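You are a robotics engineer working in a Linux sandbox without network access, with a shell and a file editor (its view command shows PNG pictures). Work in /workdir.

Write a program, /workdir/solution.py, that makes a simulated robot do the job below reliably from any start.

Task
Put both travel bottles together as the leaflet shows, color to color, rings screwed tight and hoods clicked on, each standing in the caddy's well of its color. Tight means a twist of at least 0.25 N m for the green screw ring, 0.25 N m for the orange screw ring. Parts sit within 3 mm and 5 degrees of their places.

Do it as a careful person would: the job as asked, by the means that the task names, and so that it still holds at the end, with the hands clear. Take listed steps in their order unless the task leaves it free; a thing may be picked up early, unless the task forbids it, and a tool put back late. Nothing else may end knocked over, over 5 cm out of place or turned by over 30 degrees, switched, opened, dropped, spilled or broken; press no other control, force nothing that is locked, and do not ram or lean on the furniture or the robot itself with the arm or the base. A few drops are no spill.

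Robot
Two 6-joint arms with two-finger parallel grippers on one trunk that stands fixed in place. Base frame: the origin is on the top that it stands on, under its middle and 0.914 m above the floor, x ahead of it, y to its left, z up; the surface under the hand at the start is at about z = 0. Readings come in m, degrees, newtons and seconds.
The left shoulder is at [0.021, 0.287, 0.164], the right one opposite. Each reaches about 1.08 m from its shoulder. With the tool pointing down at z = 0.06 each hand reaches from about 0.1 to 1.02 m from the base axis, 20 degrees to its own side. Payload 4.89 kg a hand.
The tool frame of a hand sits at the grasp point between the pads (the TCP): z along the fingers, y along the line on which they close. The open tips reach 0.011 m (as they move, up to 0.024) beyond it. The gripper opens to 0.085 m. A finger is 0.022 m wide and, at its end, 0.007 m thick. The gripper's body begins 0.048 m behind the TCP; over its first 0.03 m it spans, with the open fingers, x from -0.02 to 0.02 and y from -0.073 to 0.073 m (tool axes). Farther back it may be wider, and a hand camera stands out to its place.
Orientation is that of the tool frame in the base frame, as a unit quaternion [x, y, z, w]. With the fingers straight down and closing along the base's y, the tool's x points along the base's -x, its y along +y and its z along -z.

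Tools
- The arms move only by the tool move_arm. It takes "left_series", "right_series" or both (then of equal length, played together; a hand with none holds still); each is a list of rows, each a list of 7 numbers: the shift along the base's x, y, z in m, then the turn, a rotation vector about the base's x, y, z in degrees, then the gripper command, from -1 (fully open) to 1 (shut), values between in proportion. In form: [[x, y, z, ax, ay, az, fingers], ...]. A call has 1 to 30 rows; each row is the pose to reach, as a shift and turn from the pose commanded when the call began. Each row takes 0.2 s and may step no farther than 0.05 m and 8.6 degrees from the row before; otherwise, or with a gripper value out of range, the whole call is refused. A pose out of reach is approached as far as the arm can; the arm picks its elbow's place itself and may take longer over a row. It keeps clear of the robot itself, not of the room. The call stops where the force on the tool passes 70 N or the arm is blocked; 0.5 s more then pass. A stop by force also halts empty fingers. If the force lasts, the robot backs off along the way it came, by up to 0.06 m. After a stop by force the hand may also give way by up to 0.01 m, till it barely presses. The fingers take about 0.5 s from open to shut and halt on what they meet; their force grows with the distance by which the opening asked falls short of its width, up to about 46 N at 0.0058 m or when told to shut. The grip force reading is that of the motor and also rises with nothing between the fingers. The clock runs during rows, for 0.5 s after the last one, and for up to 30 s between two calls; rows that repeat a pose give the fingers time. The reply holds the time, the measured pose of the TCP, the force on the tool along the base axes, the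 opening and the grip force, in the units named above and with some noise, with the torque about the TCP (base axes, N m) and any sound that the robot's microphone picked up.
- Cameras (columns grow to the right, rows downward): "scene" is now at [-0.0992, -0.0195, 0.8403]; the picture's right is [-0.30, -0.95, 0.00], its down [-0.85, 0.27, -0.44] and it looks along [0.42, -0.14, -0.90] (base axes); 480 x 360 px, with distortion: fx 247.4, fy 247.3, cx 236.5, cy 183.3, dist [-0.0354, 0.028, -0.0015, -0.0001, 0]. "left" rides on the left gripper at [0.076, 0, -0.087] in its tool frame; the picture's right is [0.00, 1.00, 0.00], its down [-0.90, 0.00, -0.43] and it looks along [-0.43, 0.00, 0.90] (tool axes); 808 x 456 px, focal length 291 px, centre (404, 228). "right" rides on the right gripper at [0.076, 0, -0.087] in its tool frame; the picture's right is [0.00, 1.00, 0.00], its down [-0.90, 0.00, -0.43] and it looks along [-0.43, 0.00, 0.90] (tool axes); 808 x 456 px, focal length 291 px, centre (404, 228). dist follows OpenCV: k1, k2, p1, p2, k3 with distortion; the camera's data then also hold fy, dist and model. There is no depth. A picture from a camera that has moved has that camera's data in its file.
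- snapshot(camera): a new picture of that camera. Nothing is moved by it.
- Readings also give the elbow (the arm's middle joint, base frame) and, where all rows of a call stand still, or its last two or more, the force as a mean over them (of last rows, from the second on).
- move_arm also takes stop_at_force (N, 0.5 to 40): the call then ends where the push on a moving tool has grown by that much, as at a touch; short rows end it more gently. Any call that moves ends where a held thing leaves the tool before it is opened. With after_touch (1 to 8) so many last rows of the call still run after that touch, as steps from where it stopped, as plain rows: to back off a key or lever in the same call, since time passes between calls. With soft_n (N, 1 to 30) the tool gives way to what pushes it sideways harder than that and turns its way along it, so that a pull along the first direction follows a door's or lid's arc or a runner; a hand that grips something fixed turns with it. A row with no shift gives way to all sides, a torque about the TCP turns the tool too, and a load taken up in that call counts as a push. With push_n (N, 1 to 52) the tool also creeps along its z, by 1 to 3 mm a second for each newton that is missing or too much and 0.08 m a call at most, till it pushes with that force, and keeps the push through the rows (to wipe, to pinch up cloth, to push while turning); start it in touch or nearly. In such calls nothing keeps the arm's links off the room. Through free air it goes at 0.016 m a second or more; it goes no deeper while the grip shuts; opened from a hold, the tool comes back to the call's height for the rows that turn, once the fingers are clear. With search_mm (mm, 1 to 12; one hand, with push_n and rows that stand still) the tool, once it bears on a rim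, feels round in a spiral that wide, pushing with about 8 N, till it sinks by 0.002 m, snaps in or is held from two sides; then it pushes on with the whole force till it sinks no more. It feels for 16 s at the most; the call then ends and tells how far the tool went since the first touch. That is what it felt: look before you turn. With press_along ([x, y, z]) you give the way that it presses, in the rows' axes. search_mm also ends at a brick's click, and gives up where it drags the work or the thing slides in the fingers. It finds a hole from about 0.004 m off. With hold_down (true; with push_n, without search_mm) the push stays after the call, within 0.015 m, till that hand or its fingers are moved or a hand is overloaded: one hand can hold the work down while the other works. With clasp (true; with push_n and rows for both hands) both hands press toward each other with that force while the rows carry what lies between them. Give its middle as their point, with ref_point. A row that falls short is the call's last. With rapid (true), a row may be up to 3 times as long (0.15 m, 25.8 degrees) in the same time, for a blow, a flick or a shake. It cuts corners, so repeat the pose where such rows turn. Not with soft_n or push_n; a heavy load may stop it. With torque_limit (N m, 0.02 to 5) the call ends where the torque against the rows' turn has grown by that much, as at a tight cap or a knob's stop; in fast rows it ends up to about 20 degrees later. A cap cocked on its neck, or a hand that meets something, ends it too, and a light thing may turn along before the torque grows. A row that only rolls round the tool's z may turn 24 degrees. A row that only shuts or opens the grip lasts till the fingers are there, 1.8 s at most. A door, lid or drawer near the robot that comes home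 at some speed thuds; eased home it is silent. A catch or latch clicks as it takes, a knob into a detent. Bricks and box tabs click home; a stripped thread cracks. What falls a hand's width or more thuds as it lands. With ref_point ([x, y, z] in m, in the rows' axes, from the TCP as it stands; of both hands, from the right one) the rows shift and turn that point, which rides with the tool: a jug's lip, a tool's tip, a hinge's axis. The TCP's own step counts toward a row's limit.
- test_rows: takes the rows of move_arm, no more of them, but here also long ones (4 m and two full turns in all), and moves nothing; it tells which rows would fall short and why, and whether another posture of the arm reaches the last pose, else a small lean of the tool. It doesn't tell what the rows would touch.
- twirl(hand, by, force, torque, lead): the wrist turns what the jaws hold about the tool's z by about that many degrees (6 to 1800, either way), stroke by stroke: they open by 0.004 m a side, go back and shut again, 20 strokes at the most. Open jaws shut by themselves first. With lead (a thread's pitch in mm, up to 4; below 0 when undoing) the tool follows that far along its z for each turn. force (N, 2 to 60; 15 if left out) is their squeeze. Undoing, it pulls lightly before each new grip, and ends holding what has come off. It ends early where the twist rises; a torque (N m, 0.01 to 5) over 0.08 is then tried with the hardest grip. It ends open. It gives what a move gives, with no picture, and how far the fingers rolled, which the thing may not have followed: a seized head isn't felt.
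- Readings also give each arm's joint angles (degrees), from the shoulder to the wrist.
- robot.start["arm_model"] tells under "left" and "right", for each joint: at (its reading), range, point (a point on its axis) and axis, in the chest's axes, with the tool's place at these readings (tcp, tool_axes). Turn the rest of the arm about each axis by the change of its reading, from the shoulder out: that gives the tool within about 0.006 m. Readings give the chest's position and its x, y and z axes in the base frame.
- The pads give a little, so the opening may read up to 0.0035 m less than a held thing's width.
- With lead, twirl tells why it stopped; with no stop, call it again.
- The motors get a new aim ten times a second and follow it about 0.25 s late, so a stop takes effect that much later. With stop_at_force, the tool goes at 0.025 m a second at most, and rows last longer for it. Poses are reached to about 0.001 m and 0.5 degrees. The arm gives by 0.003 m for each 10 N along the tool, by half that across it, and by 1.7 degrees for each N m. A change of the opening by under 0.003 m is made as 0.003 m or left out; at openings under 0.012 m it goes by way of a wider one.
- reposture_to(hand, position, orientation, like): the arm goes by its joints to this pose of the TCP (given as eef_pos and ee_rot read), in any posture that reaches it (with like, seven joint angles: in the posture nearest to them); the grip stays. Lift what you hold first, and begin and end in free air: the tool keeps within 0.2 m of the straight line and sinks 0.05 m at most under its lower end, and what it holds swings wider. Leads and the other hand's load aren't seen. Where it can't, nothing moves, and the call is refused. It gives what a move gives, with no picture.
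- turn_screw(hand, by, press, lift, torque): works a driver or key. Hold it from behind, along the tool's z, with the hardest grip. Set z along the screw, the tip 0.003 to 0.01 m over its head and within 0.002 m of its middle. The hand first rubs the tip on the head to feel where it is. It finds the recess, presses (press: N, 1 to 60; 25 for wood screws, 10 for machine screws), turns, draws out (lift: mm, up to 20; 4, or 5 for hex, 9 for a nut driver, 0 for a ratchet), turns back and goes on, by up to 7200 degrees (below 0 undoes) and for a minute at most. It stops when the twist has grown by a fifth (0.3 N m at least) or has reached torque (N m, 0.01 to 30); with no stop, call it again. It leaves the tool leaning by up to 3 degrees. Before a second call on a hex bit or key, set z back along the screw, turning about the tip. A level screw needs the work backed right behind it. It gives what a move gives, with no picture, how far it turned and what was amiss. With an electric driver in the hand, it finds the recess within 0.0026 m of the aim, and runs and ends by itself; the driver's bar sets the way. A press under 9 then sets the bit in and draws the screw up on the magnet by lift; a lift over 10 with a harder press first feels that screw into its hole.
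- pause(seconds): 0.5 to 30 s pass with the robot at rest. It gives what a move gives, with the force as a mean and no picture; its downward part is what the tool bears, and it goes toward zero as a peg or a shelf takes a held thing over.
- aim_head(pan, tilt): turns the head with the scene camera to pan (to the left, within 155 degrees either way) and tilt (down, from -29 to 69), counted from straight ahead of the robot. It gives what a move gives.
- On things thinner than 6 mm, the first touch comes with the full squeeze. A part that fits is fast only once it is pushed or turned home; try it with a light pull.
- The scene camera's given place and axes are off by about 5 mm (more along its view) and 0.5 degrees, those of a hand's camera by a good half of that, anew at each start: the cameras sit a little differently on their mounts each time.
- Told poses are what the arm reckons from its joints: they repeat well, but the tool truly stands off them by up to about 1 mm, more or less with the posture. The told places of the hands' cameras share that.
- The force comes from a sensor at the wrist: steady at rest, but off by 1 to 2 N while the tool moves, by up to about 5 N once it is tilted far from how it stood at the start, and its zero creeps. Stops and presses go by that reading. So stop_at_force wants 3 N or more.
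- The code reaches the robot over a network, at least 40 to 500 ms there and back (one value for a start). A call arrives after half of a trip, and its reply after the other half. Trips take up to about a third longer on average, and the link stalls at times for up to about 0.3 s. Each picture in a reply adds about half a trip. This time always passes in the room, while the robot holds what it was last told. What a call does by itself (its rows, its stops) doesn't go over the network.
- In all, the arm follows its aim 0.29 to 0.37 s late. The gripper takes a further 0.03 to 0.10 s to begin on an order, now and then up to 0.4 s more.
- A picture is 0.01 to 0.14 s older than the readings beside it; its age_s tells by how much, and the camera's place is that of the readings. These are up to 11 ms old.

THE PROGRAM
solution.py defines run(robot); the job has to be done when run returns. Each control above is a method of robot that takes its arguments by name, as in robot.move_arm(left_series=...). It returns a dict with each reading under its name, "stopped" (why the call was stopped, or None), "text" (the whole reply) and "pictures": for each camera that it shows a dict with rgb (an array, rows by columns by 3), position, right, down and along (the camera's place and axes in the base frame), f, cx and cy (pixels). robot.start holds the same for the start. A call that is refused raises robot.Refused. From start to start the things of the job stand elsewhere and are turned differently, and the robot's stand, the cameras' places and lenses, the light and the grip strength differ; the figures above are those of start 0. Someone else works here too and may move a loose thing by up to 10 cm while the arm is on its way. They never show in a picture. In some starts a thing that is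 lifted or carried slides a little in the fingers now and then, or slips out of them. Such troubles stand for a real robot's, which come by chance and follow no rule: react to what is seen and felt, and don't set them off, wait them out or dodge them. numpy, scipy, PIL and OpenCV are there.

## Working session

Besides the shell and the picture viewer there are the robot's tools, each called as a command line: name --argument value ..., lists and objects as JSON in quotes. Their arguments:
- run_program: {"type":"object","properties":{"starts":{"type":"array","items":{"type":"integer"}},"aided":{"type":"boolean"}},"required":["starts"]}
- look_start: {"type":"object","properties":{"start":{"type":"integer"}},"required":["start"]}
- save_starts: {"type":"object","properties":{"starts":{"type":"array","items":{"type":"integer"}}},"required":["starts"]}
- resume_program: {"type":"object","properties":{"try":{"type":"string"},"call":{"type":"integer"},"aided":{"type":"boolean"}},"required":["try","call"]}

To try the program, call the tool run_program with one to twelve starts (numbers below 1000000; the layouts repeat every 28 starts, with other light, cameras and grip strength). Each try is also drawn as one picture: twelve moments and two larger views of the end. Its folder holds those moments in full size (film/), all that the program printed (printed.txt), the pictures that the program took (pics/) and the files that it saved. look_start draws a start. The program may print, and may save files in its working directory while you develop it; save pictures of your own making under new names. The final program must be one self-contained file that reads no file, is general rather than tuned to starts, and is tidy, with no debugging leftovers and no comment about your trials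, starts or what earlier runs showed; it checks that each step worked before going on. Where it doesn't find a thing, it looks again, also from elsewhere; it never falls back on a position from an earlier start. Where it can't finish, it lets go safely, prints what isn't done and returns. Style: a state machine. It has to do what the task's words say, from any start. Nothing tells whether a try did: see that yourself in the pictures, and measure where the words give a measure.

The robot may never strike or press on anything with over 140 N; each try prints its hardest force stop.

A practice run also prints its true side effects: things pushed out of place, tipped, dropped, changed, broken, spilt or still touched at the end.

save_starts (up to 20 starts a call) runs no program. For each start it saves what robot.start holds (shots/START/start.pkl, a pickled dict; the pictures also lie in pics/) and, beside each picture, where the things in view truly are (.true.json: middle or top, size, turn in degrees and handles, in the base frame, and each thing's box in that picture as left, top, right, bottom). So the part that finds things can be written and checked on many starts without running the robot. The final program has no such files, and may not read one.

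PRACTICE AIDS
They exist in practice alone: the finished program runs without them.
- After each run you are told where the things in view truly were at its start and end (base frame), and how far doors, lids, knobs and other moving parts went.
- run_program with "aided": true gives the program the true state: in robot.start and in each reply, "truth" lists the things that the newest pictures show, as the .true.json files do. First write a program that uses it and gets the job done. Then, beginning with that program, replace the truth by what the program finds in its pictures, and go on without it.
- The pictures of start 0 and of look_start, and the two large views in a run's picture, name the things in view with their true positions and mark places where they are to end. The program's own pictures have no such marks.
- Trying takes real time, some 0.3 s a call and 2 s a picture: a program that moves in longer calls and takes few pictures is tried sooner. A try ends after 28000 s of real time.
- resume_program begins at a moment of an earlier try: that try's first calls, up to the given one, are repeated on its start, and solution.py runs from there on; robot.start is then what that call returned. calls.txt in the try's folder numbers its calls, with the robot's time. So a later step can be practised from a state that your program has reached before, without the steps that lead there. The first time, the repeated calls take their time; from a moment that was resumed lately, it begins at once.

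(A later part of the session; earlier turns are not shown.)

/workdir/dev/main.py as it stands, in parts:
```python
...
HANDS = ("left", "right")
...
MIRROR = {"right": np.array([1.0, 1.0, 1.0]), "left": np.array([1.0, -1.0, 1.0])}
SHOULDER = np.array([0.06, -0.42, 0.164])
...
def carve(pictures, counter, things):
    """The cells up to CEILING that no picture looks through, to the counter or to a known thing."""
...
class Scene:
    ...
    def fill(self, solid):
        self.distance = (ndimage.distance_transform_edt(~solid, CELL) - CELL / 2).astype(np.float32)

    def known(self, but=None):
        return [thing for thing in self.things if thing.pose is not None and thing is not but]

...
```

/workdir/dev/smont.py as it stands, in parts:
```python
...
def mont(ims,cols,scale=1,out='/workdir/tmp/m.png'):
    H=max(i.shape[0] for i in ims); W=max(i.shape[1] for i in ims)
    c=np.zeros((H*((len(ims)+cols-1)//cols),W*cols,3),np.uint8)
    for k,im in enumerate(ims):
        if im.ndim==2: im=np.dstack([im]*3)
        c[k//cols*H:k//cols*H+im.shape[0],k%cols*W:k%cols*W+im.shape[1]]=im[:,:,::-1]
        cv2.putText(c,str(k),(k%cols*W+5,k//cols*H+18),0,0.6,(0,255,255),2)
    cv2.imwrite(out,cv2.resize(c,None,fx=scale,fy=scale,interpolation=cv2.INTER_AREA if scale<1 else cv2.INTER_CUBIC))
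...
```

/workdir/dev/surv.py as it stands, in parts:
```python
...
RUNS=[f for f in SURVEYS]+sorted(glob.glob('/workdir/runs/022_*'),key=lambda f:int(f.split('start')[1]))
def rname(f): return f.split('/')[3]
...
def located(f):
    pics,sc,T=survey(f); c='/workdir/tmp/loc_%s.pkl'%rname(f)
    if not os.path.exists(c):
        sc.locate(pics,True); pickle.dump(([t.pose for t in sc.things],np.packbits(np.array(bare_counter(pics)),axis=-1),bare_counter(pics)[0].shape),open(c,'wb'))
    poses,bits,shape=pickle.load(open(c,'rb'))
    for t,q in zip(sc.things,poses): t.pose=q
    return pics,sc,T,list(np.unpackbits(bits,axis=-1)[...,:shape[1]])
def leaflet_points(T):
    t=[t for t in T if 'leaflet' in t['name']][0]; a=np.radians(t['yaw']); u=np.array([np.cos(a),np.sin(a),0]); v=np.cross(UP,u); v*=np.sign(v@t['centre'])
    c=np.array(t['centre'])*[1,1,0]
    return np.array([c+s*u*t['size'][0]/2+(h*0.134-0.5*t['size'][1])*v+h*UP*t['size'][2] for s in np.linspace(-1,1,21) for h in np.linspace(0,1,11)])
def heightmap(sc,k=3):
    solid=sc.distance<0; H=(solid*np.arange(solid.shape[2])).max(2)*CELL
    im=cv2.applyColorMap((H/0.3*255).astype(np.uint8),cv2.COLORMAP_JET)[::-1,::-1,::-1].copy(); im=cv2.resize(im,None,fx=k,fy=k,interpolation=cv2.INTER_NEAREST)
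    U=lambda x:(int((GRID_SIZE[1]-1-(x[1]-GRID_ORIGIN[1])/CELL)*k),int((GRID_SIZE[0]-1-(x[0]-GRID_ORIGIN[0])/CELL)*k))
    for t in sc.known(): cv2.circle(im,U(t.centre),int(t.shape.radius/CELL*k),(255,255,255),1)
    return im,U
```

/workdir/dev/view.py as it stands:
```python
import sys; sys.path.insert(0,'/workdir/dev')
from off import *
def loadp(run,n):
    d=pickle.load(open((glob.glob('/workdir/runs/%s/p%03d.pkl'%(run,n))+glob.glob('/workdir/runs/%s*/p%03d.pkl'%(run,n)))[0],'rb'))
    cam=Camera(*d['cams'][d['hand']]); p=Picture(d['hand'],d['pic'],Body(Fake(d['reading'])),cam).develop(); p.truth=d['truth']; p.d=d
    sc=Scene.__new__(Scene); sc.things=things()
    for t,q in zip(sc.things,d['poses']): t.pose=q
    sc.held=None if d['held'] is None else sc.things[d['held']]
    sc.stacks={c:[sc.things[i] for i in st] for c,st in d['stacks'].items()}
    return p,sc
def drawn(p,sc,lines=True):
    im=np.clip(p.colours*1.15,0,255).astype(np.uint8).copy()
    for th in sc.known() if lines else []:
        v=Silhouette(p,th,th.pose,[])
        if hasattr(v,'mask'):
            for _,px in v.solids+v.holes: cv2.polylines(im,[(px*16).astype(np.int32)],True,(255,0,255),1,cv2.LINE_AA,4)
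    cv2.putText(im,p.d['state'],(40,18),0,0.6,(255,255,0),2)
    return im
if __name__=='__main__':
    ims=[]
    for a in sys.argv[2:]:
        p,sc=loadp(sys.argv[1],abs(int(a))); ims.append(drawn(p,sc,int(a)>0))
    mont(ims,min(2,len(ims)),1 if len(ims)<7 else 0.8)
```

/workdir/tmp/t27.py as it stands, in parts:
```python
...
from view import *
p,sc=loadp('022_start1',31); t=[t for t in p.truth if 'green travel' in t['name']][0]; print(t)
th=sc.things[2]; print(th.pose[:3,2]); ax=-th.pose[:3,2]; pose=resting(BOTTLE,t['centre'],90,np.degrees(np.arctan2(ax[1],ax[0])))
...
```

```bash
cd /workdir && cat dev/src/30_find.py dev/src/35_scene.py
```

```text
# ---------------------------------------------------------------- finding things

PATCH = 96
EDGE_WEIGHT = 0.1


class Silhouette:
    """How a thing at a given pose would show in a picture, drawn on a small square patch."""

    def __init__(self, picture, thing, pose, others):
        shape = thing.shape
        self.picture, self.tone = picture, picture.tones[thing.colour]
        self.usable = False
        middle, self.depth = picture.project(transform(pose, UP * shape.height / 2))
        if self.depth < 0.06 or np.any(middle < -30) or np.any(middle > np.add(picture.size, 30)):
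            return
        self.solids = [self.polygon(pose, piece) for piece in shape.pieces]
        self.holes = [self.polygon(pose, [end]) for end in shape.bore or []]
        corners = np.vstack([pixels for _, pixels in self.solids])
        self.zoom = PATCH / (1.4 * np.ptp(corners, axis=0).max())
        self.corner = (corners.min(0) + corners.max(0) - PATCH / self.zoom) / 2
        self.mask = self.paint(self.solids).max(0)
        self.doubtful = np.zeros_like(self.mask)    # where the colour may show for another reason
        if shape.glass:
            # The band's outside shows well, its inside only dimly.
            level = 1000 * transform(np.linalg.inv(pose), picture.pose[:3, 3])[2]
            low, high = shape.pieces[0]
            ends = [self.polygon(pose, [end]) for end in (low, high)]
            self.holes = [end for end, faces in zip(ends, (level < low[1], level > high[1])) if faces]
            self.doubtful = self.mask & ~self.paint(ends).min(0)
        if self.holes:
            self.mask = self.mask & ~self.paint(self.holes).min(0)
        self.visible = self.cut(picture.robot_depth) > self.depth
        for other in others:
            spot, depth = picture.project(other.centre)
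            near = np.linalg.norm(spot - middle) * min(depth, self.depth) < 0.12 * picture.lens[0, 0]
            if other is not thing and depth > 0.05 and near:
                if depth < self.depth:
                    self.visible &= ~self.cover(other.pose, other.shape.body)
                elif other.colour == thing.colour:
                    self.doubtful |= self.cover(other.pose, other.shape.pieces)
        self.shown = (self.mask & self.visible).sum()
        self.usable = self.shown > max(0.25 * self.mask.sum(), 25 * self.zoom ** 2)

    def cover(self, pose, profiles):
        return self.paint([self.polygon(pose, profile) for profile in profiles]).max(0)

    def polygon(self, pose, profile):
        points = transform(pose, circles(profile)).reshape(-1, 3)
        pixels = self.picture.project(points)[0]
        corners = hull(pixels)
        return points[corners], pixels[corners]

    def paint(self, polygons):
        layers = np.zeros((len(polygons), PATCH, PATCH), np.uint8)
        for layer, (_, pixels) in zip(layers, polygons):
            draw(layer, (pixels - self.corner) * self.zoom, 1)
        return layers > 0

    def cut(self, image):
        scaling = np.column_stack([np.eye(2) / self.zoom, self.corner])
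        return cv2.warpAffine(image, scaling, (PATCH, PATCH), flags=cv2.INTER_LINEAR | cv2.WARP_INVERSE_MAP)

    def overlap(self):
        """How well the colour fills the silhouette and stays within it, from 0 to 1."""
        tone = np.clip(2 * self.cut(self.tone) - 0.4, 0, 1) * self.visible
        inside = cv2.distanceTransform(self.mask.astype(np.uint8), cv2.DIST_L2, 3)
        outside = cv2.distanceTransform((~self.mask).astype(np.uint8), cv2.DIST_L2, 3)
        core = (inside > 0.5 * self.zoom + 0.5) & self.visible
        fringe = (outside > 0.7 * self.zoom + 0.5) & (outside < 12) & ~self.doubtful
        return tone[core].sum() / (core.sum() + tone[fringe].sum() + 1)

    def edges(self, reach):
        """Points of the outline, their outward normals, and how far out the colour's edge is seen."""
        points, pixels, normals = [], [], []
        for sign, polygons in ((1, self.solids), (-1, self.holes)):
            for corners, spots in polygons:
                ring = np.hstack([corners, spots])
                ring = np.vstack([ring, ring[:1]])
                length = np.r_[0, np.linalg.norm(np.diff(ring[:, 3:], axis=0), axis=1).cumsum()]
                marks = np.arange(0, length[-1], 2.0)
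                here, after = (np.column_stack([np.interp(marks + ahead, length, column) for column in ring.T])
                               for ahead in (0, 0.05))
                points.append(here[:, :3])
                pixels.append(here[:, 3:])
                normals.append(sign * unit(after[:, 3:] - here[:, 3:])[:, ::-1] * [1, -1])
        points, pixels, normals = map(np.vstack, (points, pixels, normals))

        def at(layer, offset):
            spots = np.round((pixels - self.corner) * self.zoom + offset * normals).astype(int)
            return layer[tuple(np.clip(spots, 0, PATCH - 1).T[::-1])]

        margin = 2 * self.zoom + 1
        free = at(self.mask, -2) & ~at(self.mask, 2) & at(self.visible, margin) & at(self.visible, -margin)
        points, pixels, normals = points[free], pixels[free], normals[free]
        if not free.any():
            return points, normals, np.zeros(0)

        def across(image, offsets):
            return self.picture.sample(image, pixels[:, None] + offsets[..., None] * normals[:, None])

        span = max(reach * self.picture.lens[0, 0] / self.depth, 2.0)
        steps = np.arange(-span - 1.5, span + 1.6, 0.5)
        tone = across(self.tone, steps)
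        coloured = np.clip(4 * tone[:, :-6] + 0.4, 0, 1)
        drop = ndimage.uniform_filter1d(coloured * (tone[:, :-6] - tone[:, 6:]), 3, axis=1)
        best = (drop - 0.25 * np.abs(steps[3:-3]) / span).argmax(1)
        offsets = steps[3:-3][best]
        for _ in range(2):
            colours = across(self.picture.colours, offsets[:, None] + np.linspace(-2, 2, 9))
            contrast = colours[:, 0] - colours[:, -1]
            share = np.einsum("nkc,nc->nk", colours - colours[:, -1:], contrast) / ((contrast ** 2).sum(1) + 1)[:, None]
            offsets = offsets + np.clip((share.sum(1) - 4.5) / 2, -0.8, 0.8)
        found = drop[np.arange(len(best)), best] > 0.3
        return points[found], normals[found], offsets[found]


def silhouettes(parts, picture, others, motion):
    views = (Silhouette(picture, part, motion @ part.pose, others) for part in parts)
    return [view for view in views if view.usable]


def agreement(parts, pictures, others, motion=np.eye(4)):
    """How well the better half of the pictures agrees with the moved parts; None if none would show them."""
    scores = []
    for views in filter(None, (silhouettes(parts, picture, others, motion) for picture in pictures)):
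        areas = [view.shown / view.zoom ** 2 for view in views]
        scores.append(np.average([view.overlap() for view in views], weights=areas))
    return np.mean(sorted(scores)[-max(2, (len(scores) + 1) // 2):]) if scores else None


def motions(shifts=(), turns=()):
    """Ways in which a pose may be off, each as long as its likely size."""
    return np.array([[*shift, 0, 0, 0] for shift in shifts] + [[0, 0, 0, *turn] for turn in turns])


SLIDING = motions(0.03 * np.eye(3)[:2])
ROLLING = motions(0.03 * np.eye(3)[:2], [UP])
TUMBLING = motions(0.01 * np.eye(3), 0.3 * np.eye(3))


def freedom_on_counter(pose):
    return SLIDING if abs(pose[2, 2]) > 0.99 else ROLLING


def fit(parts, pictures, others, freedom, reaches=(0.008, 0.004, 0.002, 0.001), pivot=None):
    """The motion, made up of the given ways, that brings the parts' outlines onto their edges."""
    pivot = parts[0].centre if pivot is None else pivot
    motion, amounts = np.eye(4), np.zeros(len(freedom))
    for reach in reaches:
        slopes, misses, slack = [], [], []
        for view in (view for picture in pictures for view in silhouettes(parts, picture, others, motion)):
            points, normals, offsets = view.edges(reach)
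            speeds = freedom[:, None, :3] + np.cross(freedom[:, None, 3:], points - pivot)
            flow = view.picture.project(points + 1e-3 * speeds)[0] - view.picture.project(points)[0]
            slopes.append(1e3 * (flow * normals).sum(-1).T)
            misses.append(offsets)
            slack.append(np.full(len(offsets), 0.5 + 0.15 * reach * view.picture.lens[0, 0] / view.depth))
        if sum(map(len, misses)) < 8:
            break
        slopes, misses, slack = map(np.concatenate, (slopes, misses, slack))
        step = np.zeros(len(freedom))
        for leniency in (4, 2, 1, 1, 1):
            weights = EDGE_WEIGHT / (1 + ((misses - slopes @ step) / (leniency * slack)) ** 2) / slack ** 2
            step = np.linalg.solve(slopes.T * weights @ slopes + np.eye(len(freedom)),
                                   slopes.T @ (weights * misses) - amounts)
        amounts += step
        change = amounts @ freedom
        motion = make_pose(pivot + change[:3], change[3:]) @ make_pose(-pivot)
    return motion


def blobs(thing, pictures):
    """Per picture, the middles of patches of the thing's colour and about its size."""
    for picture in pictures:
        mask = ((picture.tones[thing.colour] > 0.55) & (picture.robot_depth > 0)).astype(np.uint8)
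        if thing.colour == "grey":
            mask = cv2.morphologyEx(mask, cv2.MORPH_OPEN, np.ones((5, 5), np.uint8))
        _, _, stats, middles = cv2.connectedComponentsWithStats(mask)
        scale = picture.project(picture.cast(middles, 0.03))[1] / picture.lens[0, 0]
        share = stats[:, cv2.CC_STAT_AREA] * scale ** 2 / (np.pi * thing.shape.radius ** 2)
        yield picture, middles[(share > 0.1) & (share < 4.5) & (stats[:, cv2.CC_STAT_AREA] > 30)]


WORK_AREA = np.array([[-0.12, -0.78], [0.72, 0.78]])


def well_places(well, pictures, others):
    """The few free places at which the pictures show most of a well's rim."""
    grid = np.mgrid[WORK_AREA[0, 0]:WORK_AREA[1, 0]:0.008, WORK_AREA[0, 1]:WORK_AREA[1, 1]:0.008]
    places = np.column_stack([*grid.reshape(2, -1), np.zeros(grid[0].size)])
    votes = np.zeros(len(places))
    for picture in pictures:
        tone = np.clip(picture.tones[well.colour], 0, 1)
        rim, around = (picture.sample(tone, picture.project(places[:, None] + ring[::4])[0]).mean(1)
                       for ring in circles([(35, 36), (52, 0)]))
        votes += np.maximum(rim - 0.5 * around, 0) ** 2
    for other in others:
        votes[other.distance(places) < 0.02] = 0
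    votes[votes < ndimage.maximum_filter(votes.reshape(grid[0].shape), 7).ravel()] = 0
    return places[np.argsort(-votes)[:4]]


def guesses(thing, tilt, pictures, others):
    """Rough poses of a thing in one of its rests, wherever several pictures show its colour."""
    shape, standing = thing.shape, tilt in (0, 180)
    middle = transform(resting(shape, (0, 0), tilt), UP * np.mean(sum(shape.pieces, []), axis=0)[1] / 1000)
    places = [picture.cast(middles, middle[2]) for picture, middles in blobs(thing, pictures)]
    if shape.glass and standing:
        # Only the near side of the band shows.
        places = [spots + 0.02 * unit((spots - picture.pose[:3, 3]) * [1, 1, 0])
                  for spots, picture in zip(places, pictures)]
    places = np.vstack(places)
    places = places[np.all((places[:, :2] > WORK_AREA[0]) & (places[:, :2] < WORK_AREA[1]), axis=1)]
    for other in others:
        # The caddy's plate round the wells is as pale as a teat.
        places = places[other.distance(places) > (0.02 if (shape, other.shape) == (TEAT, WELL) else 0.004)]
    while len(places):
        close = np.linalg.norm(places[:, None] - places, axis=2) < 0.012
        group = close[close.sum(1).argmax()]
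        if group.sum() < min(2, len(pictures) / 4):
            return
        for heading in [0] if standing else range(0, 360, 30):
            yield resting(shape, places[group].mean(0) - transform(spun(heading), middle), tilt, heading)
        places = places[~group]


def search(thing, pictures, others, hunches=None):
    """How well the best pose for a thing is borne out, and that pose.

    The thing is sought at rest on the counter. With hunches, it may also lean or lie near one of them.
    """
    def rated(pose):
        score = agreement([Thing(thing.shape, thing.colour, pose)], pictures, others) or 0
        if thing.shape.glass:
            score = 0.55 * score + 0.75 * (agreement([Thing(thing.shape.glass, "grey", pose)], pictures, others) or 0)
        return score, pose

    def refined(pose, freedom):
        return rated(fit([Thing(thing.shape, thing.colour, pose)], pictures, others, freedom) @ pose)

    def best(rated_poses, count):
        return sorted(rated_poses, key=lambda pair: -pair[0])[:count]

    found = [(0.0, None)]
    for tilt in thing.shape.rests:
        for score, pose in best(map(rated, guesses(thing, tilt, pictures, others)), 4):
            if score > 0.2:
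                score, pose = refined(pose, freedom_on_counter(pose))
                found.append((score - 0.02 * (tilt != 0), pose))
        if best(found, 1)[0][0] > 0.9 and 180 not in thing.shape.rests:
            break
    if hunches is not None and best(found, 1)[0][0] < 0.8:
        for pose in hunches + [pose for score, pose in best(found, 4) if score > 0.35]:
            score, pose = refined(refined(pose, TUMBLING)[1], TUMBLING)
            found.append((score - 0.08, pose))
    return best(found, 1)[0]


# ---------------------------------------------------------------- what is known of the counter

# Agreement with the pictures that leaves no doubt, that counts as a find, and that confirms a known thing.
SURE, FOUND, SEEN = 0.85, 0.62, 0.45


def due(thing, stack):
    """Whether a thing is the next to go on a stack."""
    return (LEAFLET[len(stack) - 1:][:1] == (thing.shape,)
            and (thing.colour == stack[0].colour or thing.colour not in COLOURS))


def put(parts, place):
    """Stands parts upright over a place, each at its height."""
    for part in parts:
        part.pose = upright(place, part.pose[2, 3])


class Scene:
    """The things and the map, as the pictures have shown them."""

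    def __init__(self, body):
        self.body = body
        self.cameras = {hand: Camera() for hand in HANDS}
        self.things = [Thing(shape, colour) for shape in (WELL, BOTTLE, HOOD, RING) for colour in COLOURS]
        self.things += [Thing(shape, colour) for shape, colour in 2 * [(VENT, "blue")] + 2 * [(TEAT, "grey")]]
        self.stacks = {well.colour: [well] for well in self.things[:2]}
        self.held = None        # the thing in a hand,
        self.holder = None      # that hand,
        self.in_hand = None     # and the thing's pose in its tool frame
        unseen = np.zeros(GRID_SIZE, bool)
        unseen[int((0.25 - GRID_ORIGIN[0]) / CELL):, :, :int(CEILING / CELL)] = True
        self.fill(unseen)

    def fill(self, solid):
        self.distance = (ndimage.distance_transform_edt(~solid, CELL) - CELL / 2).astype(np.float32)

    def known(self, but=None):
        return [thing for thing in self.things if thing.pose is not None and thing is not but]

    def loose(self):
        placed = [thing for stack in self.stacks.values() for thing in stack]
        return [thing for thing in self.things if thing not in placed and thing is not self.held]

    def under(self, thing):
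        """The stack on which a thing lies, if any."""
        return [part for stack in self.stacks.values() for part in stack
                if np.linalg.norm((thing.centre - stack[0].centre)[:2]) < WELL.radius]

    def missing(self):
        return [thing for thing in self.things if thing.pose is None]

    def gaps(self, centres, radii, slack=0.0, beside=(), skip=False):
        """For each ball, the gap to the nearest obstacle; balls marked `skip` may be `beside` some things."""
        cells = ((centres - GRID_ORIGIN) / CELL).reshape(-1, 3).T
        gaps = ndimage.map_coordinates(self.distance, cells, order=1, mode="nearest")
        gaps = gaps.reshape(centres.shape[:-1]) + np.maximum(centres[..., 2] - GRID_SIZE[2] * CELL, 0) + slack
        for thing in self.known(but=self.held):
            gaps = np.minimum(gaps, np.where(skip & (thing in beside), 1.0, thing.distance(centres)))
        return gaps - radii

    def take(self, thing, hand):
        self.held, self.holder, self.in_hand = thing, hand, np.linalg.inv(self.body.pose(hand)) @ thing.pose

    def release(self):
        thing, thing.pose = self.held, self.body.pose(self.holder) @ self.in_hand
        self.held = self.holder = self.in_hand = None
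        return thing

    def picture(self, hand):
        if self.held:
            self.held.pose = self.body.pose(self.holder) @ self.in_hand
        return Picture(hand, self.body.snapshot(hand), self.body, self.cameras[hand]).develop()

    def calibrate(self, pictures):
        calibrate(pictures, self.cameras)
        balance(pictures, bare_counter(pictures), self.cameras)
        for picture in pictures:
            picture.develop()

    def chart(self, pictures):
        self.fill(carve(pictures, bare_counter(pictures), self.known(but=self.held)))

    def match(self, parts, pictures, freedom, **options):
        """The motion that fits parts to the pictures, and the agreement with them then."""
        motion = fit(parts, pictures, self.known(), freedom, **options)
        return motion, agreement(parts, pictures, self.known(), motion)

    def refit(self, thing, pictures, least=SEEN):
        """Corrects where a loose thing lies; tells whether the pictures show it, None if they cannot."""
        motion, score = self.match([thing], pictures, freedom_on_counter(thing.pose))
        if score is None:
            return None
        if score > least:
            thing.pose = motion @ thing.pose
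        return bool(score > least)

    def align(self, stack, pictures, with_top=False):
        """Corrects where a stack stands, and returns the pictures' agreement with it."""
        marks = stack[:2] + [part for part in stack[2:][-1:] if with_top and part.shape is not TEAT]
        motion, score = self.match(marks, pictures, SLIDING)
        if score and score > SEEN:
            put(stack, transform(motion, stack[0].centre))
        return score or 0

    def sits(self, thing, base, pictures):
        """Whether the pictures show a thing squarely on the part under it."""
        put([thing], base.centre)
        if thing.shape is TEAT:
            # Pale on pale shows badly, but a teat in its place hides the vent's blue disc.
            disc = transform(base.pose, circles([(17, 59.7)]))
            blue = [np.mean(picture.sample(picture.tones["blue"], picture.project(disc)[0]) > 0.5)
                    for picture in pictures]
            return max(blue) < 0.3 and (agreement([thing], pictures, self.known()) or 0) > 0.3
        motion, score = self.match([thing], pictures, SLIDING)
        return (score or 0) > SEEN and np.linalg.norm(motion[:3, 3]) < 0.003

    def find_stack(self, stack, pictures):
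        well, found = stack[0], []
        for place in well_places(well, pictures, [thing for thing in self.loose() if thing.pose is not None]):
            well.pose = upright(place, 0)
            put(stack, place)
            found.append((self.align(stack, pictures), well.centre))
        score, place = max(found, key=lambda pair: pair[0])
        put(stack, place)
        if score < FOUND:
            well.pose = None

    def find_doubtful(self, thing, pictures):
        """Accepts a less than sure find of a thing: in its place, askew on its stack, or on the counter."""
        stacks = [stack for stack in self.stacks.values() if due(thing, stack)]
        places = [upright(stack[0].centre, thing.shape.seat) for stack in stacks]
        for stack, thing.pose in zip(stacks, places):
            if self.sits(thing, stack[-1], pictures):
                stack.append(thing)
                return
        score, pose = search(thing, pictures, self.known(but=thing), places)
        thing.pose = pose if score > FOUND else None

    def locate(self, pictures, thorough):
        """Finds what is missing or no longer where it was; doubtful finds count only when `thorough`."""
        stacks = self.stacks.values()
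        for stack in stacks:
            if stack[0].pose is None or self.align(stack, pictures) < FOUND:
                self.find_stack(stack, pictures)
        if any(stack[0].pose is None for stack in stacks):
            return
        for thing in self.loose():
            if thing.pose is not None and self.refit(thing, pictures, FOUND) is False:
                thing.pose = None
        for thing in self.missing():
            score, pose = search(thing, pictures, self.known())
            thing.pose = pose if score > SURE else None
        for thing in self.missing() if thorough else []:
            self.find_doubtful(thing, pictures)
        # A falling part may have knocked an unfastened one off its stack.
        for stack in stacks if not self.missing() and not any(map(self.under, self.loose())) else []:
            if stack[-1].shape in (VENT, TEAT) and not self.sits(stack[-1], stack[-2], pictures):
                stack.pop().pose = None
```

```bash
cd /workdir && cat tmp/t15.py dev/surv.py dev/tail_log.py dev/off.py; cat tmp/t21.py; ls dev dev/src_old; ls tries 2>/dev/null | head -100; ls
```

```text
import sys; sys.path.insert(0,'/workdir/dev')
from surv import *
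def charted(f):
    pics,sc,T,bare=located(f); sc.fill(carve(pics,bare,sc.known())); return sc
if __name__=='__main__':
  for f in RUNS[int(sys.argv[1])::2]:
    sc=charted(f); pl=GraspPlanner(sc.body,sc); out=[]; t0=time.time()
    for shape in LEAFLET:
        for c in COLOURS:
            st=sc.stacks[c]; tgt=upright(st[0].centre,shape.seat)
            c_=[t for t in sc.loose() if due(t,st)]
            o=pl.best_transfer(c_,GRIPS[shape],tgt,st)
            if o is None: out.append('NONE%s'%c_[0].centre[:2].round(2)); th=c_[0]
            else: th=o.thing; out.append('%s%d%s:%.1f'%(o.hand[0],round(degrees_between(-o.pick.pose[:3,2],th.pose[:3,2])),'' if o.park[0]==-18 else 'p%d'%o.park[0],o.cost))
            th.pose=tgt; st.append(th)
            if shape is RING: r=pl.best_strokes(th,st); out.append('S%d'%r[3])
            if shape is HOOD: r=pl.best_press(th,st)
    print(rname(f)[4:],'%.0fs'%(time.time()-t0),' '.join(out),flush=True)
"""All surveys in one form."""
from view import *
RUNS=[f for f in SURVEYS]+sorted(glob.glob('/workdir/runs/022_*'),key=lambda f:int(f.split('start')[1]))
def rname(f): return f.split('/')[3]
class B:
    def __init__(s): pass
def survey(f):
    if f.endswith('.pkl'): pics,cams,T=load(f)
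    else:
        run=rname(f); n=1; pics=[]
        last=loadp(run,19)[0].d['cams']; cams={h:Camera(*last[h]) for h in HANDS}
        while True:
            d=pickle.load(open(f+'/p%03d.pkl'%n,'rb'))
            if d['state']!='survey': break
            p=Picture(d['hand'],d['pic'],Body(Fake(d['reading'])),cams[d['hand']]).develop(); p.truth=d['truth']; p.reading=d['reading']; pics.append(p); n+=1
        T=list({(t['name'],round(t['centre'][0]*25),round(t['centre'][1]*25)):t for p in pics for t in p.truth or [] if 'centre' in t and 'size' in t}.values())
    sc=Scene(Body(Fake(pics[-1].reading))); sc.cameras=cams
    return pics,sc,T
def located(f):
    pics,sc,T=survey(f); c='/workdir/tmp/loc_%s.pkl'%rname(f)
    if not os.path.exists(c):
        sc.locate(pics,True); pickle.dump(([t.pose for t in sc.things],np.packbits(np.array(bare_counter(pics)),axis=-1),bare_counter(pics)[0].shape),open(c,'wb'))
    poses,bits,shape=pickle.load(open(c,'rb'))
    for t,q in zip(sc.things,poses): t.pose=q
    return pics,sc,T,list(np.unpackbits(bits,axis=-1)[...,:shape[1]])
def leaflet_points(T):
    t=[t for t in T if 'leaflet' in t['name']][0]; a=np.radians(t['yaw']); u=np.array([np.cos(a),np.sin(a),0]); v=np.cross(UP,u); v*=np.sign(v@t['centre'])
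    c=np.array(t['centre'])*[1,1,0]
    return np.array([c+s*u*t['size'][0]/2+(h*0.134-0.5*t['size'][1])*v+h*UP*t['size'][2] for s in np.linspace(-1,1,21) for h in np.linspace(0,1,11)])
def heightmap(sc,k=3):
    solid=sc.distance<0; H=(solid*np.arange(solid.shape[2])).max(2)*CELL
    im=cv2.applyColorMap((H/0.3*255).astype(np.uint8),cv2.COLORMAP_JET)[::-1,::-1,::-1].copy(); im=cv2.resize(im,None,fx=k,fy=k,interpolation=cv2.INTER_NEAREST)
    U=lambda x:(int((GRID_SIZE[1]-1-(x[1]-GRID_ORIGIN[1])/CELL)*k),int((GRID_SIZE[0]-1-(x[0]-GRID_ORIGIN[0])/CELL)*k))
    for t in sc.known(): cv2.circle(im,U(t.centre),int(t.shape.radius/CELL*k),(255,255,255),1)
    return im,U


# ================= dev logging
import pickle,time,traceback,os
_L=open('log.txt','w'); _S=dict(state='',n=0,calls=0,job=None,truth=None)
def _log(*a): print(*a,file=_L,flush=True)
_f=lambda v,k=1000,d=1: ' '.join('%.*f'%(d,k*x) for x in v)
class _Spy:
    def __init__(s,r): s.r=r; s.start=r.start; s.Refused=r.Refused
    def move_arm(s,**k):
        if time.time()-_S['t0']>3500 or _S['calls']>1000: raise RuntimeError('dev budget')
        _S['calls']+=1; R=s.r.move_arm(**k); h='left' if 'left_series' in k else 'right'; rows=k[h+'_series']
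        extra=[l for l in R['text'].splitlines() if any(w in l for w in('heard','stopped','reach','slid','fell','left the'))]
        extra=[l[:170] for l in extra]
        _log('   #%d t%.0f %s n%d [%s] %s -> %s F %s Tz %.2f w %.1f g %.0f q6 %.0f'%(_S['calls'],R['clock'],h[0],len(rows),_f(rows[-1][:3]),{a:b for a,b in k.items() if 'series' not in a} or '',_f(R[h+'_eef_pos']),_f(R[h+'_ft_force'],1),R[h+'_ft_torque'][2],1000*R[h+'_grip_width'],R[h+'_gripper_force'],R[h+'_joint angles'][-1]),*extra)
        return R
    def snapshot(s,**k):
        if time.time()-_S['t0']>3500 or _S['calls']>1000: raise RuntimeError('dev budget')
        _S['calls']+=1; R=s.r.snapshot(**k); _S['truth']=R.get('truth'); return R
_picture=Scene.picture
def _spicture(self,hand):
    p=_picture(self,hand); _S['n']+=1
    pickle.dump(dict(hand=hand,state=_S['state'],pic=dict(rgb=p.rgb,f=p.lens[0,0],cx=p.lens[0,2]+.5,cy=p.lens[1,2]+.5,position=p.told[:3,3],right=p.told[:3,0],down=p.told[:3,1],along=p.told[:3,2]),truth=_S['truth'],
        reading={k:v for k,v in self.body.reading.items() if k not in('pictures','truth','arm_model')},cams={h:(c.mount,c.gain) for h,c in self.cameras.items()},
        poses=[t.pose for t in self.things],held=self.things.index(self.held) if self.held else None,stacks={c:[self.things.index(t) for t in st] for c,st in self.stacks.items()}),open('p%03d.pkl'%_S['n'],'wb'))
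    if _S['state'] not in('survey','search'): _log('   pic',_S['n'],'#%d'%_S['calls'])
    return p
Scene.picture=_spicture
def _true(th):
    key={'well':'caddy','bottle':th.colour+' travel','ring':th.colour+' screw','hood':th.colour+' bottle hood','vent':'vent','teat':'teat'}[th.shape.name]
    c=[t for t in _S['truth'] or [] if key in t['name'] and 'centre' in t]
    if not c or th.pose is None: return ''
    t=min(c,key=lambda t:np.linalg.norm(t['centre']-th.centre)); x=np.array(t['centre'])
    if th.shape is WELL: a=np.radians(t['yaw']); x=x+(0.05 if th.colour=='orange' else -0.05)*np.array([np.cos(a),np.sin(a),0])
    return 'ERR %s tilt %s yaw %s'%(_f(th.centre-x),t.get('tilt'),t.get('yaw'))
_match=Scene.match
def _smatch(self,parts,pictures,freedom,**o):
    m,sc=_match(self,parts,pictures,freedom,**o)
    if len(pictures)<2:
        th=parts[-1]; new=Thing(th.shape,th.colour,m@th.pose)
        _log('   fit','+'.join(p.shape.name for p in parts[:-1]),th,'dof',len(freedom),'score %.2f'%(-1 if sc is None else sc),'moved',_f(new.centre-th.centre),'foot',_f((new.pose-th.pose)[:3,3]),'tilt %.1f'%new.tilt,_true(new))
    return m,sc
Scene.match=_smatch
_sits=Scene.sits
def _ssits(self,thing,base,pictures):
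    r=_sits(self,thing,base,pictures); x=''
    if thing.shape is TEAT:
        disc=transform(base.pose,circles([(17,59.7)])); x='blue %.2f score %.2f '%(max(np.mean(p.sample(p.tones['blue'],p.project(disc)[0])>0.5) for p in pictures),agreement([thing],pictures,self.known()) or 0)+_true(thing)
    _log('   sits',thing,r,x); return r
Scene.sits=_ssits
_search=search
def search(thing,pictures,others,hunches=None):
    r=_search(thing,pictures,others,hunches)
    if _S['state']!='survey' or r[0]<0.8: _log('   search',thing,'H' if hunches is not None else '','%.2f'%r[0],'' if r[1] is None else _f(Thing(thing.shape,'',r[1]).centre)+' tilt %.0f'%Thing(thing.shape,'',r[1]).tilt)
    return r
def _wrap(name):
    f=getattr(Job,name)
    def g(self):
        _S['state']=name; _log(name.upper(),'#%d'%_S['calls'],'real %.0f'%(time.time()-_S['t0']))
        if name=='choose':
            sc=self.scene; ix=sc.things.index
            pickle.dump(dict(cams={h:(c.mount,c.gain) for h,c in sc.cameras.items()},poses=[t.pose for t in sc.things],stacks={c:[ix(t) for t in st] for c,st in sc.stacks.items()},fastened=[ix(t) for t in self.fastened],held=sc.held and ix(sc.held),hand=self.hand,asked=self.body.asked,
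                distance=sc.distance.astype(np.float16),reading={k:v for k,v in self.body.reading.items() if k not in('pictures','truth','arm_model')}),open('s%03d.pkl'%_S['calls'],'wb'))
        if name=='approach':
            t=self.transfer; _log('  ',t.thing,_f(t.thing.centre),'tilt %.0f'%t.thing.tilt,t.hand,'lean %.0f'%degrees_between(-t.pick.pose[:3,2],t.thing.pose[:3,2]),'tries',t.tries,'flipped'*t.grip.flipped,'park',t.park[0],'cost %.1f'%t.cost)
        try: return f(self)
        except Trouble as e: _log('TROUBLE',e); raise
    setattr(Job,name,g)
for _n in 'survey search choose approach grasp carry seat verify screw press recover finish set_down inspect'.split():
    if hasattr(Job,_n): _wrap(_n)
def run(robot):
    _S['t0']=time.time(); job=Job(_Spy(robot)); state=job.survey
    if robot.start['clock']>1:
        d=pickle.load(open(open('/workdir/tmp/resume.txt').read().strip(),'rb')); sc=job.scene
        for h,(m,g) in d['cams'].items(): sc.cameras[h].mount,sc.cameras[h].gain=m,g
        for t,p in zip(sc.things,d['poses']): t.pose=p
        sc.stacks={c:[sc.things[i] for i in st] for c,st in d['stacks'].items()}; job.fastened={sc.things[i] for i in d['fastened']}
        sc.distance=d['distance'].astype(np.float32); job.hand=d['hand']; job.surveyed=True; job.body.asked=d['asked']; state=job.choose
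        if 'left_eef_pos' not in robot.start: job.body.reading=d['reading']
    try: job.run(state)
    except Exception: traceback.print_exc(); traceback.print_exc(file=_L)
import sys; sys.path.insert(0,'/workdir/dev')
import pickle,glob,time,os,json
import main
from main import *
from smont import mont
np.set_printoptions(precision=4,suppress=True,linewidth=170)
class Fake:
    def __init__(s,r): s.start=r
CACHE='/workdir/tmp/cams.pkl'
def load(f,develop=True):
    P=pickle.load(open(f,'rb')); mounts={h:Camera() for h in HANDS}
    pics=[Picture(p['hand'],p['pic'],Body(Fake(p['reading'])),mounts[p['hand']]) for p in P]
    C=pickle.load(open(CACHE,'rb')) if os.path.exists(CACHE) else {}
    if f not in C:
        calibrate(pics,mounts); balance(pics,bare_counter(pics),mounts); C[f]={h:(mounts[h].mount,mounts[h].gain) for h in HANDS}; pickle.dump(C,open(CACHE,'wb'))
    for h in HANDS: mounts[h].mount,mounts[h].gain=C[f][h]
    if develop:
        for p in pics: p.develop()
    T={}
    for p,q in zip(P,pics):
        q.truth=p['truth']; q.reading=p['reading']
        for t in p['truth'] or []:
            if 'centre' in t and 'size' in t: T[t['name'],round(t['centre'][0]*25),round(t['centre'][1]*25)]=t
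    return pics,mounts,list(T.values())
SURVEYS=sorted(glob.glob('/workdir/runs/01[78]*/survey.pkl'),key=lambda f:int(f.split('start')[1].split('/')[0]))
def name(f): return f.split('/')[-2]
def mstr(m): return ' | '.join(str(np.round(np.r_[m[h][:3,3]*1000,Rotation.from_matrix(m[h][:3,:3]).as_rotvec(degrees=True)],2)) for h in HANDS)
def things():
    L=[Thing(s,c) for s in (WELL,BOTTLE,HOOD,RING) for c in ('green','orange')]
    return L+[Thing(VENT,'blue'),Thing(VENT,'blue'),Thing(TEAT,'grey'),Thing(TEAT,'grey')]
def true_centres(th,T):
    if th.shape is WELL:
        c=[t for t in T if 'caddy' in t['name']][0]; a=np.radians(c['yaw']); return [np.array(c['centre'])+(0.05 if th.colour=='orange' else -0.05)*np.array([np.cos(a),np.sin(a),0])]
    key={'bottle':th.colour+' travel','ring':th.colour+' screw','hood':th.colour+' bottle hood','vent':'vent','teat':'teat'}[th.shape.name]
    return [np.array(t['centre']) for t in T if key in t['name'] and 'centre' in t]
def err(th,T,pose=None):
    c=th.centre if pose is None else transform(pose,UP*th.shape.height/2)
    return min((1000*(c-x) for x in true_centres(th,T)),key=np.linalg.norm,default=np.full(3,np.nan))
def overlay(p,th,pose,others=(),S=4,size=None):
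    v=Silhouette(p,th,pose,others)
    if not hasattr(v,'mask'): return np.zeros((PATCH*S,PATCH*S,3),np.uint8)
    z=v.zoom*S; A=np.column_stack([np.eye(2)/z,v.corner]); im=cv2.warpAffine(np.clip(p.colours*1.2,0,255).astype(np.uint8),A,(PATCH*S,PATCH*S),flags=cv2.INTER_CUBIC|cv2.WARP_INVERSE_MAP)
    for _,px in v.solids+v.holes:
        for q in ((px-v.corner)*z).round().astype(int): cv2.circle(im,tuple(map(int,q)),0,(255,0,255),-1)
    P,N,O=v.edges(0.002)
    for q in ((p.project(P)[0]+N*O[:,None]-v.corner)*z).round().astype(int): cv2.circle(im,tuple(map(int,q)),1,(255,255,0),-1)
    cv2.putText(im,'%.2f'%v.overlap(),(30,18),0,0.55,(255,255,255),2)
    return im
import sys; sys.path.insert(0,'/workdir/dev')
from surv import *
ims=[]
for f in RUNS[int(sys.argv[1]):int(sys.argv[2])]:
    pics,sc,T,bare=located(f); t0=time.time()
    sc.fill(carve(pics,bare,sc.known())); L=leaflet_points(T)
    g=ndimage.map_coordinates(sc.distance,((L-GRID_ORIGIN)/CELL).T,order=1,mode='nearest')
    e=[np.linalg.norm(err(t,T)) if t.pose is not None else np.nan for t in sc.things]
    print(rname(f),'leaflet gap max %.0f'%(1000*g.max()),'at',L[g.argmax()],'err',np.round(e,1),'%.1fs'%(time.time()-t0),flush=True)
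    im,U=heightmap(sc,2)
    for x in L[10::11]: cv2.circle(im,U(x),1,(255,0,255),-1)
    cv2.putText(im,rname(f),(40,18),0,0.6,(255,255,255),2); ims.append(im)
mont(ims,3,1,out=sys.argv[3] if len(sys.argv)>3 else '/workdir/tmp/m.png')
dev:
__pycache__
build.py
crop.py
kin.py
lib.py
main.py
mont.py
off.py
ov.py
rect.py
smont.py
src
src_old
surv.py
tail_guard.py
tail_log.py
tail_survey.py
tail_truth.py
view.py

dev/src_old:
00_head.py
10_arm.py
15_parts.py
20_picture.py
25_map.py
30_find.py
35_scene.py
40_plan.py
45_grasp.py
50_job.py
dev
pics
runs
shots
solution.py
start0
tmp
```

```bash
cd /workdir && cat > tmp/t40.py <<'E'
import sys; sys.path.insert(0,'/workdir/dev')
from surv import *
import main
ims=[]
for name in ['017_start0','018_start21','018_start1','022_start1']:
    f=[f for f in RUNS if rname(f)==name][0]
    pics,sc,T,bare=located(f); sc.fill(carve(pics,bare,sc.known())); L=leaflet_points(T)
    im,U=heightmap(sc,3)
    for x in L[10::11]: cv2.circle(im,U(x),1,(255,0,255),-1)
    for x in L[0::11]: cv2.circle(im,U(x),1,(0,0,0),-1)
    for h in HANDS: cv2.circle(im,U(SHOULDER*MIRROR[h]),30,(200,200,200),1)
    cv2.putText(im,rname(f),(40,18),0,0.6,(255,255,255),2); ims.append(im)
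    print(name,[(t['name'],np.round(t['centre'],2)) for t in T if not any(k in t['name'] for k in ('vent','teat'))])
mont(ims,2,1,out='/workdir/tmp/m.png')
E
python3 tmp/t40.py
```

```text
017_start0 [('bottle caddy', array([ 0.27, -0.04,  0.02])), ('green travel bottle', array([ 0.17, -0.49,  0.05])), ('orange travel bottle', array([0.12, 0.11, 0.05])), ('green screw ring', array([ 0.25, -0.35,  0.01])), ('green bottle hood', array([ 0.07, -0.21,  0.03])), ('orange screw ring', array([0.28, 0.23, 0.01])), ('orange bottle hood', array([ 0.24, -0.25,  0.03])), ('scanner cradle plug', array([0.68, 0.03, 0.07])), ('bottle leaflet', array([0.5 , 0.22, 0.13])), ('stretch wrap roll', array([ 0.75, -0.4 ,  0.08])), ('label printer plug', array([ 0.68, -0.21,  0.07])), ('packing tape roll', array([ 0.78, -0.52,  0.02])), ('card terminal plug', array([0.68, 0.25, 0.07])), ('drying stand', array([ 0.43, -0.32,  0.03])), ('sealed water bottle', array([0.65, 0.49, 0.1 ]))]
018_start21 [('bottle caddy', array([0.23, 0.18, 0.02])), ('green travel bottle', array([ 0.36, -0.19,  0.05])), ('orange travel bottle', array([0.27, 0.55, 0.05])), ('green screw ring', array([0.21, 0.05, 0.01])), ('green bottle hood', array([ 0.1 , -0.11,  0.03])), ('orange bottle hood', array([ 0.24, -0.17,  0.03])), ('bottle leaflet', array([0.45, 0.51, 0.13])), ('drying stand', array([ 0.38, -0.08,  0.03])), ('stretch wrap roll', array([ 0.7 , -0.15,  0.08])), ('packing tape roll', array([ 0.73, -0.27,  0.02])), ('orange screw ring', array([0.18, 0.5 , 0.01])), ('pothos cutting', array([ 0.45, -0.59,  0.12])), ('glass plant bowl', array([ 0.44, -0.6 ,  0.06])), ('label printer plug', array([0.63, 0.04, 0.07])), ('scanner cradle plug', array([0.63, 0.28, 0.07]))]
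018_start1 [('bottle caddy', array([0.42, 0.15, 0.02])), ('green travel bottle', array([0.17, 0.05, 0.05])), ('orange travel bottle', array([0.22, 0.34, 0.05])), ('green screw ring', array([ 0.18, -0.12,  0.01])), ('green bottle hood', array([ 0.04, -0.16,  0.03])), ('orange bottle hood', array([ 0.37, -0.28,  0.03])), ('label printer plug', array([0.63, 0.04, 0.07])), ('bottle leaflet', array([0.43, 0.52, 0.13])), ('stretch wrap roll', array([ 0.7 , -0.15,  0.08])), ('scanner cradle plug', array([0.63, 0.28, 0.07])), ('drying stand', array([ 0.38, -0.08,  0.03])), ('orange screw ring', array([0.26, 0.55, 0.01])), ('sealed water bottle', array([0.6 , 0.74, 0.1 ])), ('pothos cutting', array([ 0.45, -0.59,  0.12])), ('glass plant bowl', array([ 0.44, -0.6 ,  0.06])), ('packing tape roll', array([ 0.73, -0.27,  0.02]))]
022_start1 [('bottle caddy', array([0.42, 0.15, 0.02])), ('green travel bottle', array([0.17, 0.05, 0.05])), ('orange travel bottle', array([0.22, 0.34, 0.05])), ('green screw ring', array([ 0.18, -0.12,  0.01])), ('green bottle hood', array([ 0.04, -0.16,  0.03])), ('orange screw ring', array([0.26, 0.55, 0.01])), ('orange bottle hood', array([ 0.37, -0.28,  0.03])), ('bottle leaflet', array([0.43, 0.52, 0.13])), ('label printer plug', array([0.63, 0.04, 0.07])), ('stretch wrap roll', array([ 0.7 , -0.15,  0.08])), ('card terminal plug', array([0.63, 0.5 , 0.07])), ('drying stand', array([ 0.38, -0.08,  0.03])), ('sealed water bottle', array([0.6 , 0.74, 0.1 ])), ('pothos cutting', array([ 0.45, -0.59,  0.12])), ('glass plant bowl', array([ 0.44, -0.6 ,  0.06])), ('scanner cradle plug', array([0.63, 0.28, 0.07])), ('packing tape roll', array([ 0.73, -0.27,  0.02])), ('chocolate cookie', array([ 0.27, -0.63,  0.01])), ('paper plate', array([ 0.26, -0.62,  0.01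]))]
```

View /workdir/tmp/m.png

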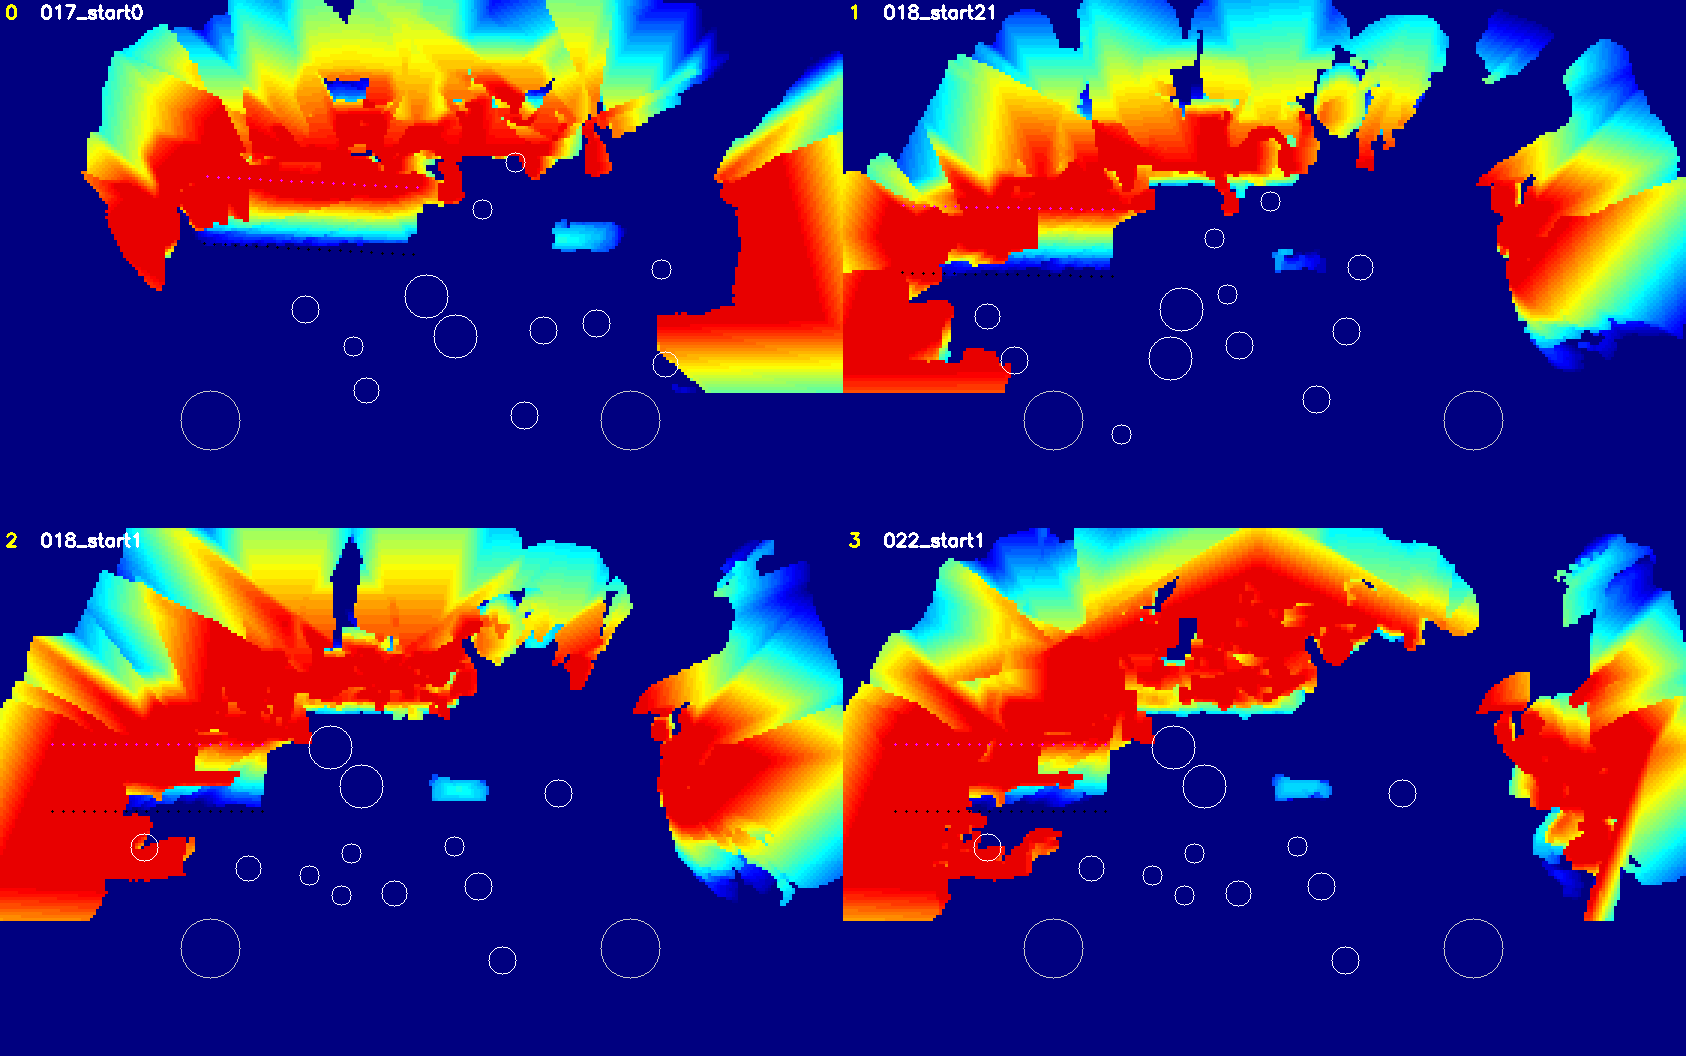

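```bash
cd /workdir && grep -n "def carve" -A45 dev/src_old/*.py | cut -d- -f3- | head -70; ls runs | tail -20; grep -il leaflet runs/022_*/printed.txt; ls runs/022_start1 | grep -v pkl
```

```text
dev/src_old/30_find.py:219:def carve(pictures, counter, things):
    """The cells up to CEILING that no picture looks through, to the counter or to a known thing."""
    layers = int(CEILING / CELL)
    free, hidden = np.zeros((2, *GRID_SIZE[:2], layers), np.uint8)
    for picture, bare in zip(pictures, counter):
        sight = 9.0 * cv2.warpPerspective(bare, picture.plane(0.0, GRAIN), picture.size).astype(np.float32)
        sight[picture.cast(np.dstack(np.meshgrid(*map(np.arange, picture.size))))[..., 0] < GRID_ORIGIN[0]] = 0
        for thing in things:
            view = Silhouette(picture, thing, thing.pose, things)
            if view.usable and view.overlap() > 0.65:
                wider = 1000 * thing.shape.radius + 7
                _, pixels = view.polygon(thing.pose, [(wider, -3), (wider, 1000 * thing.shape.height + 3)])
                patch = np.zeros_like(sight)
                draw(patch, pixels, view.depth + thing.shape.radius)
                sight = np.maximum(sight, patch)
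        sight[picture.robot_depth == 0] = 0
        for layer in range(layers):
            depths = picture.depths(layer * CELL, CELL)
            free[..., layer] += picture.flatten(sight, layer * CELL, CELL) > np.abs(depths)
            hidden[..., layer] += picture.flatten(picture.robot_depth, layer * CELL, CELL) > 8
    solid = np.zeros(GRID_SIZE, bool)
    solid[..., :layers] = (free == 0) & (hidden >= 2)
    cells = np.argwhere(solid)
    points = GRID_ORIGIN + CELL * cells
    explained = points[:, 0] < 0.12
    for hand in HANDS:
        explained |= np.linalg.norm((points - SHOULDER * MIRROR[hand])[:, :2], axis=1) < 0.09
    for thing in things:
        explained |= thing.distance(points) < 0.008
    solid[tuple(cells[explained].T)] = False
    solid = ndimage.binary_opening(solid, np.ones((2, 2, 2)))

    # Whatever is there stands on the counter and overhangs its foot only so far.
    seen = np.argwhere(np.max(counter, axis=0))[::7, ::-1] * GRAIN / CELL
    top = np.zeros(GRID_SIZE[:2], np.uint8)
    draw(top, seen[hull(seen)], 1)
    feet = solid[..., 1] & solid[..., 4] & ndimage.binary_erosion(top, iterations=5)
    overhang = 0.015 + 0.35 * CELL * np.arange(GRID_SIZE[2])
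    solid &= ndimage.distance_transform_edt(~feet, CELL)[..., None] < overhang
    lumps = ndimage.label(solid)[0]
    return solid & np.isin(lumps, lumps[..., :5])


018_start6
018_start7
018_start8
019_start24
020_start24
021_start24
022_start0
022_start1
022_start10
022_start12
022_start19
022_start2
022_start3
022_start4
022_start5
022_start6
022_start7
022_start9
023_start24
023_start25
calls.txt
film
film.png
log.txt
pics
printed.txt
solution.py
```

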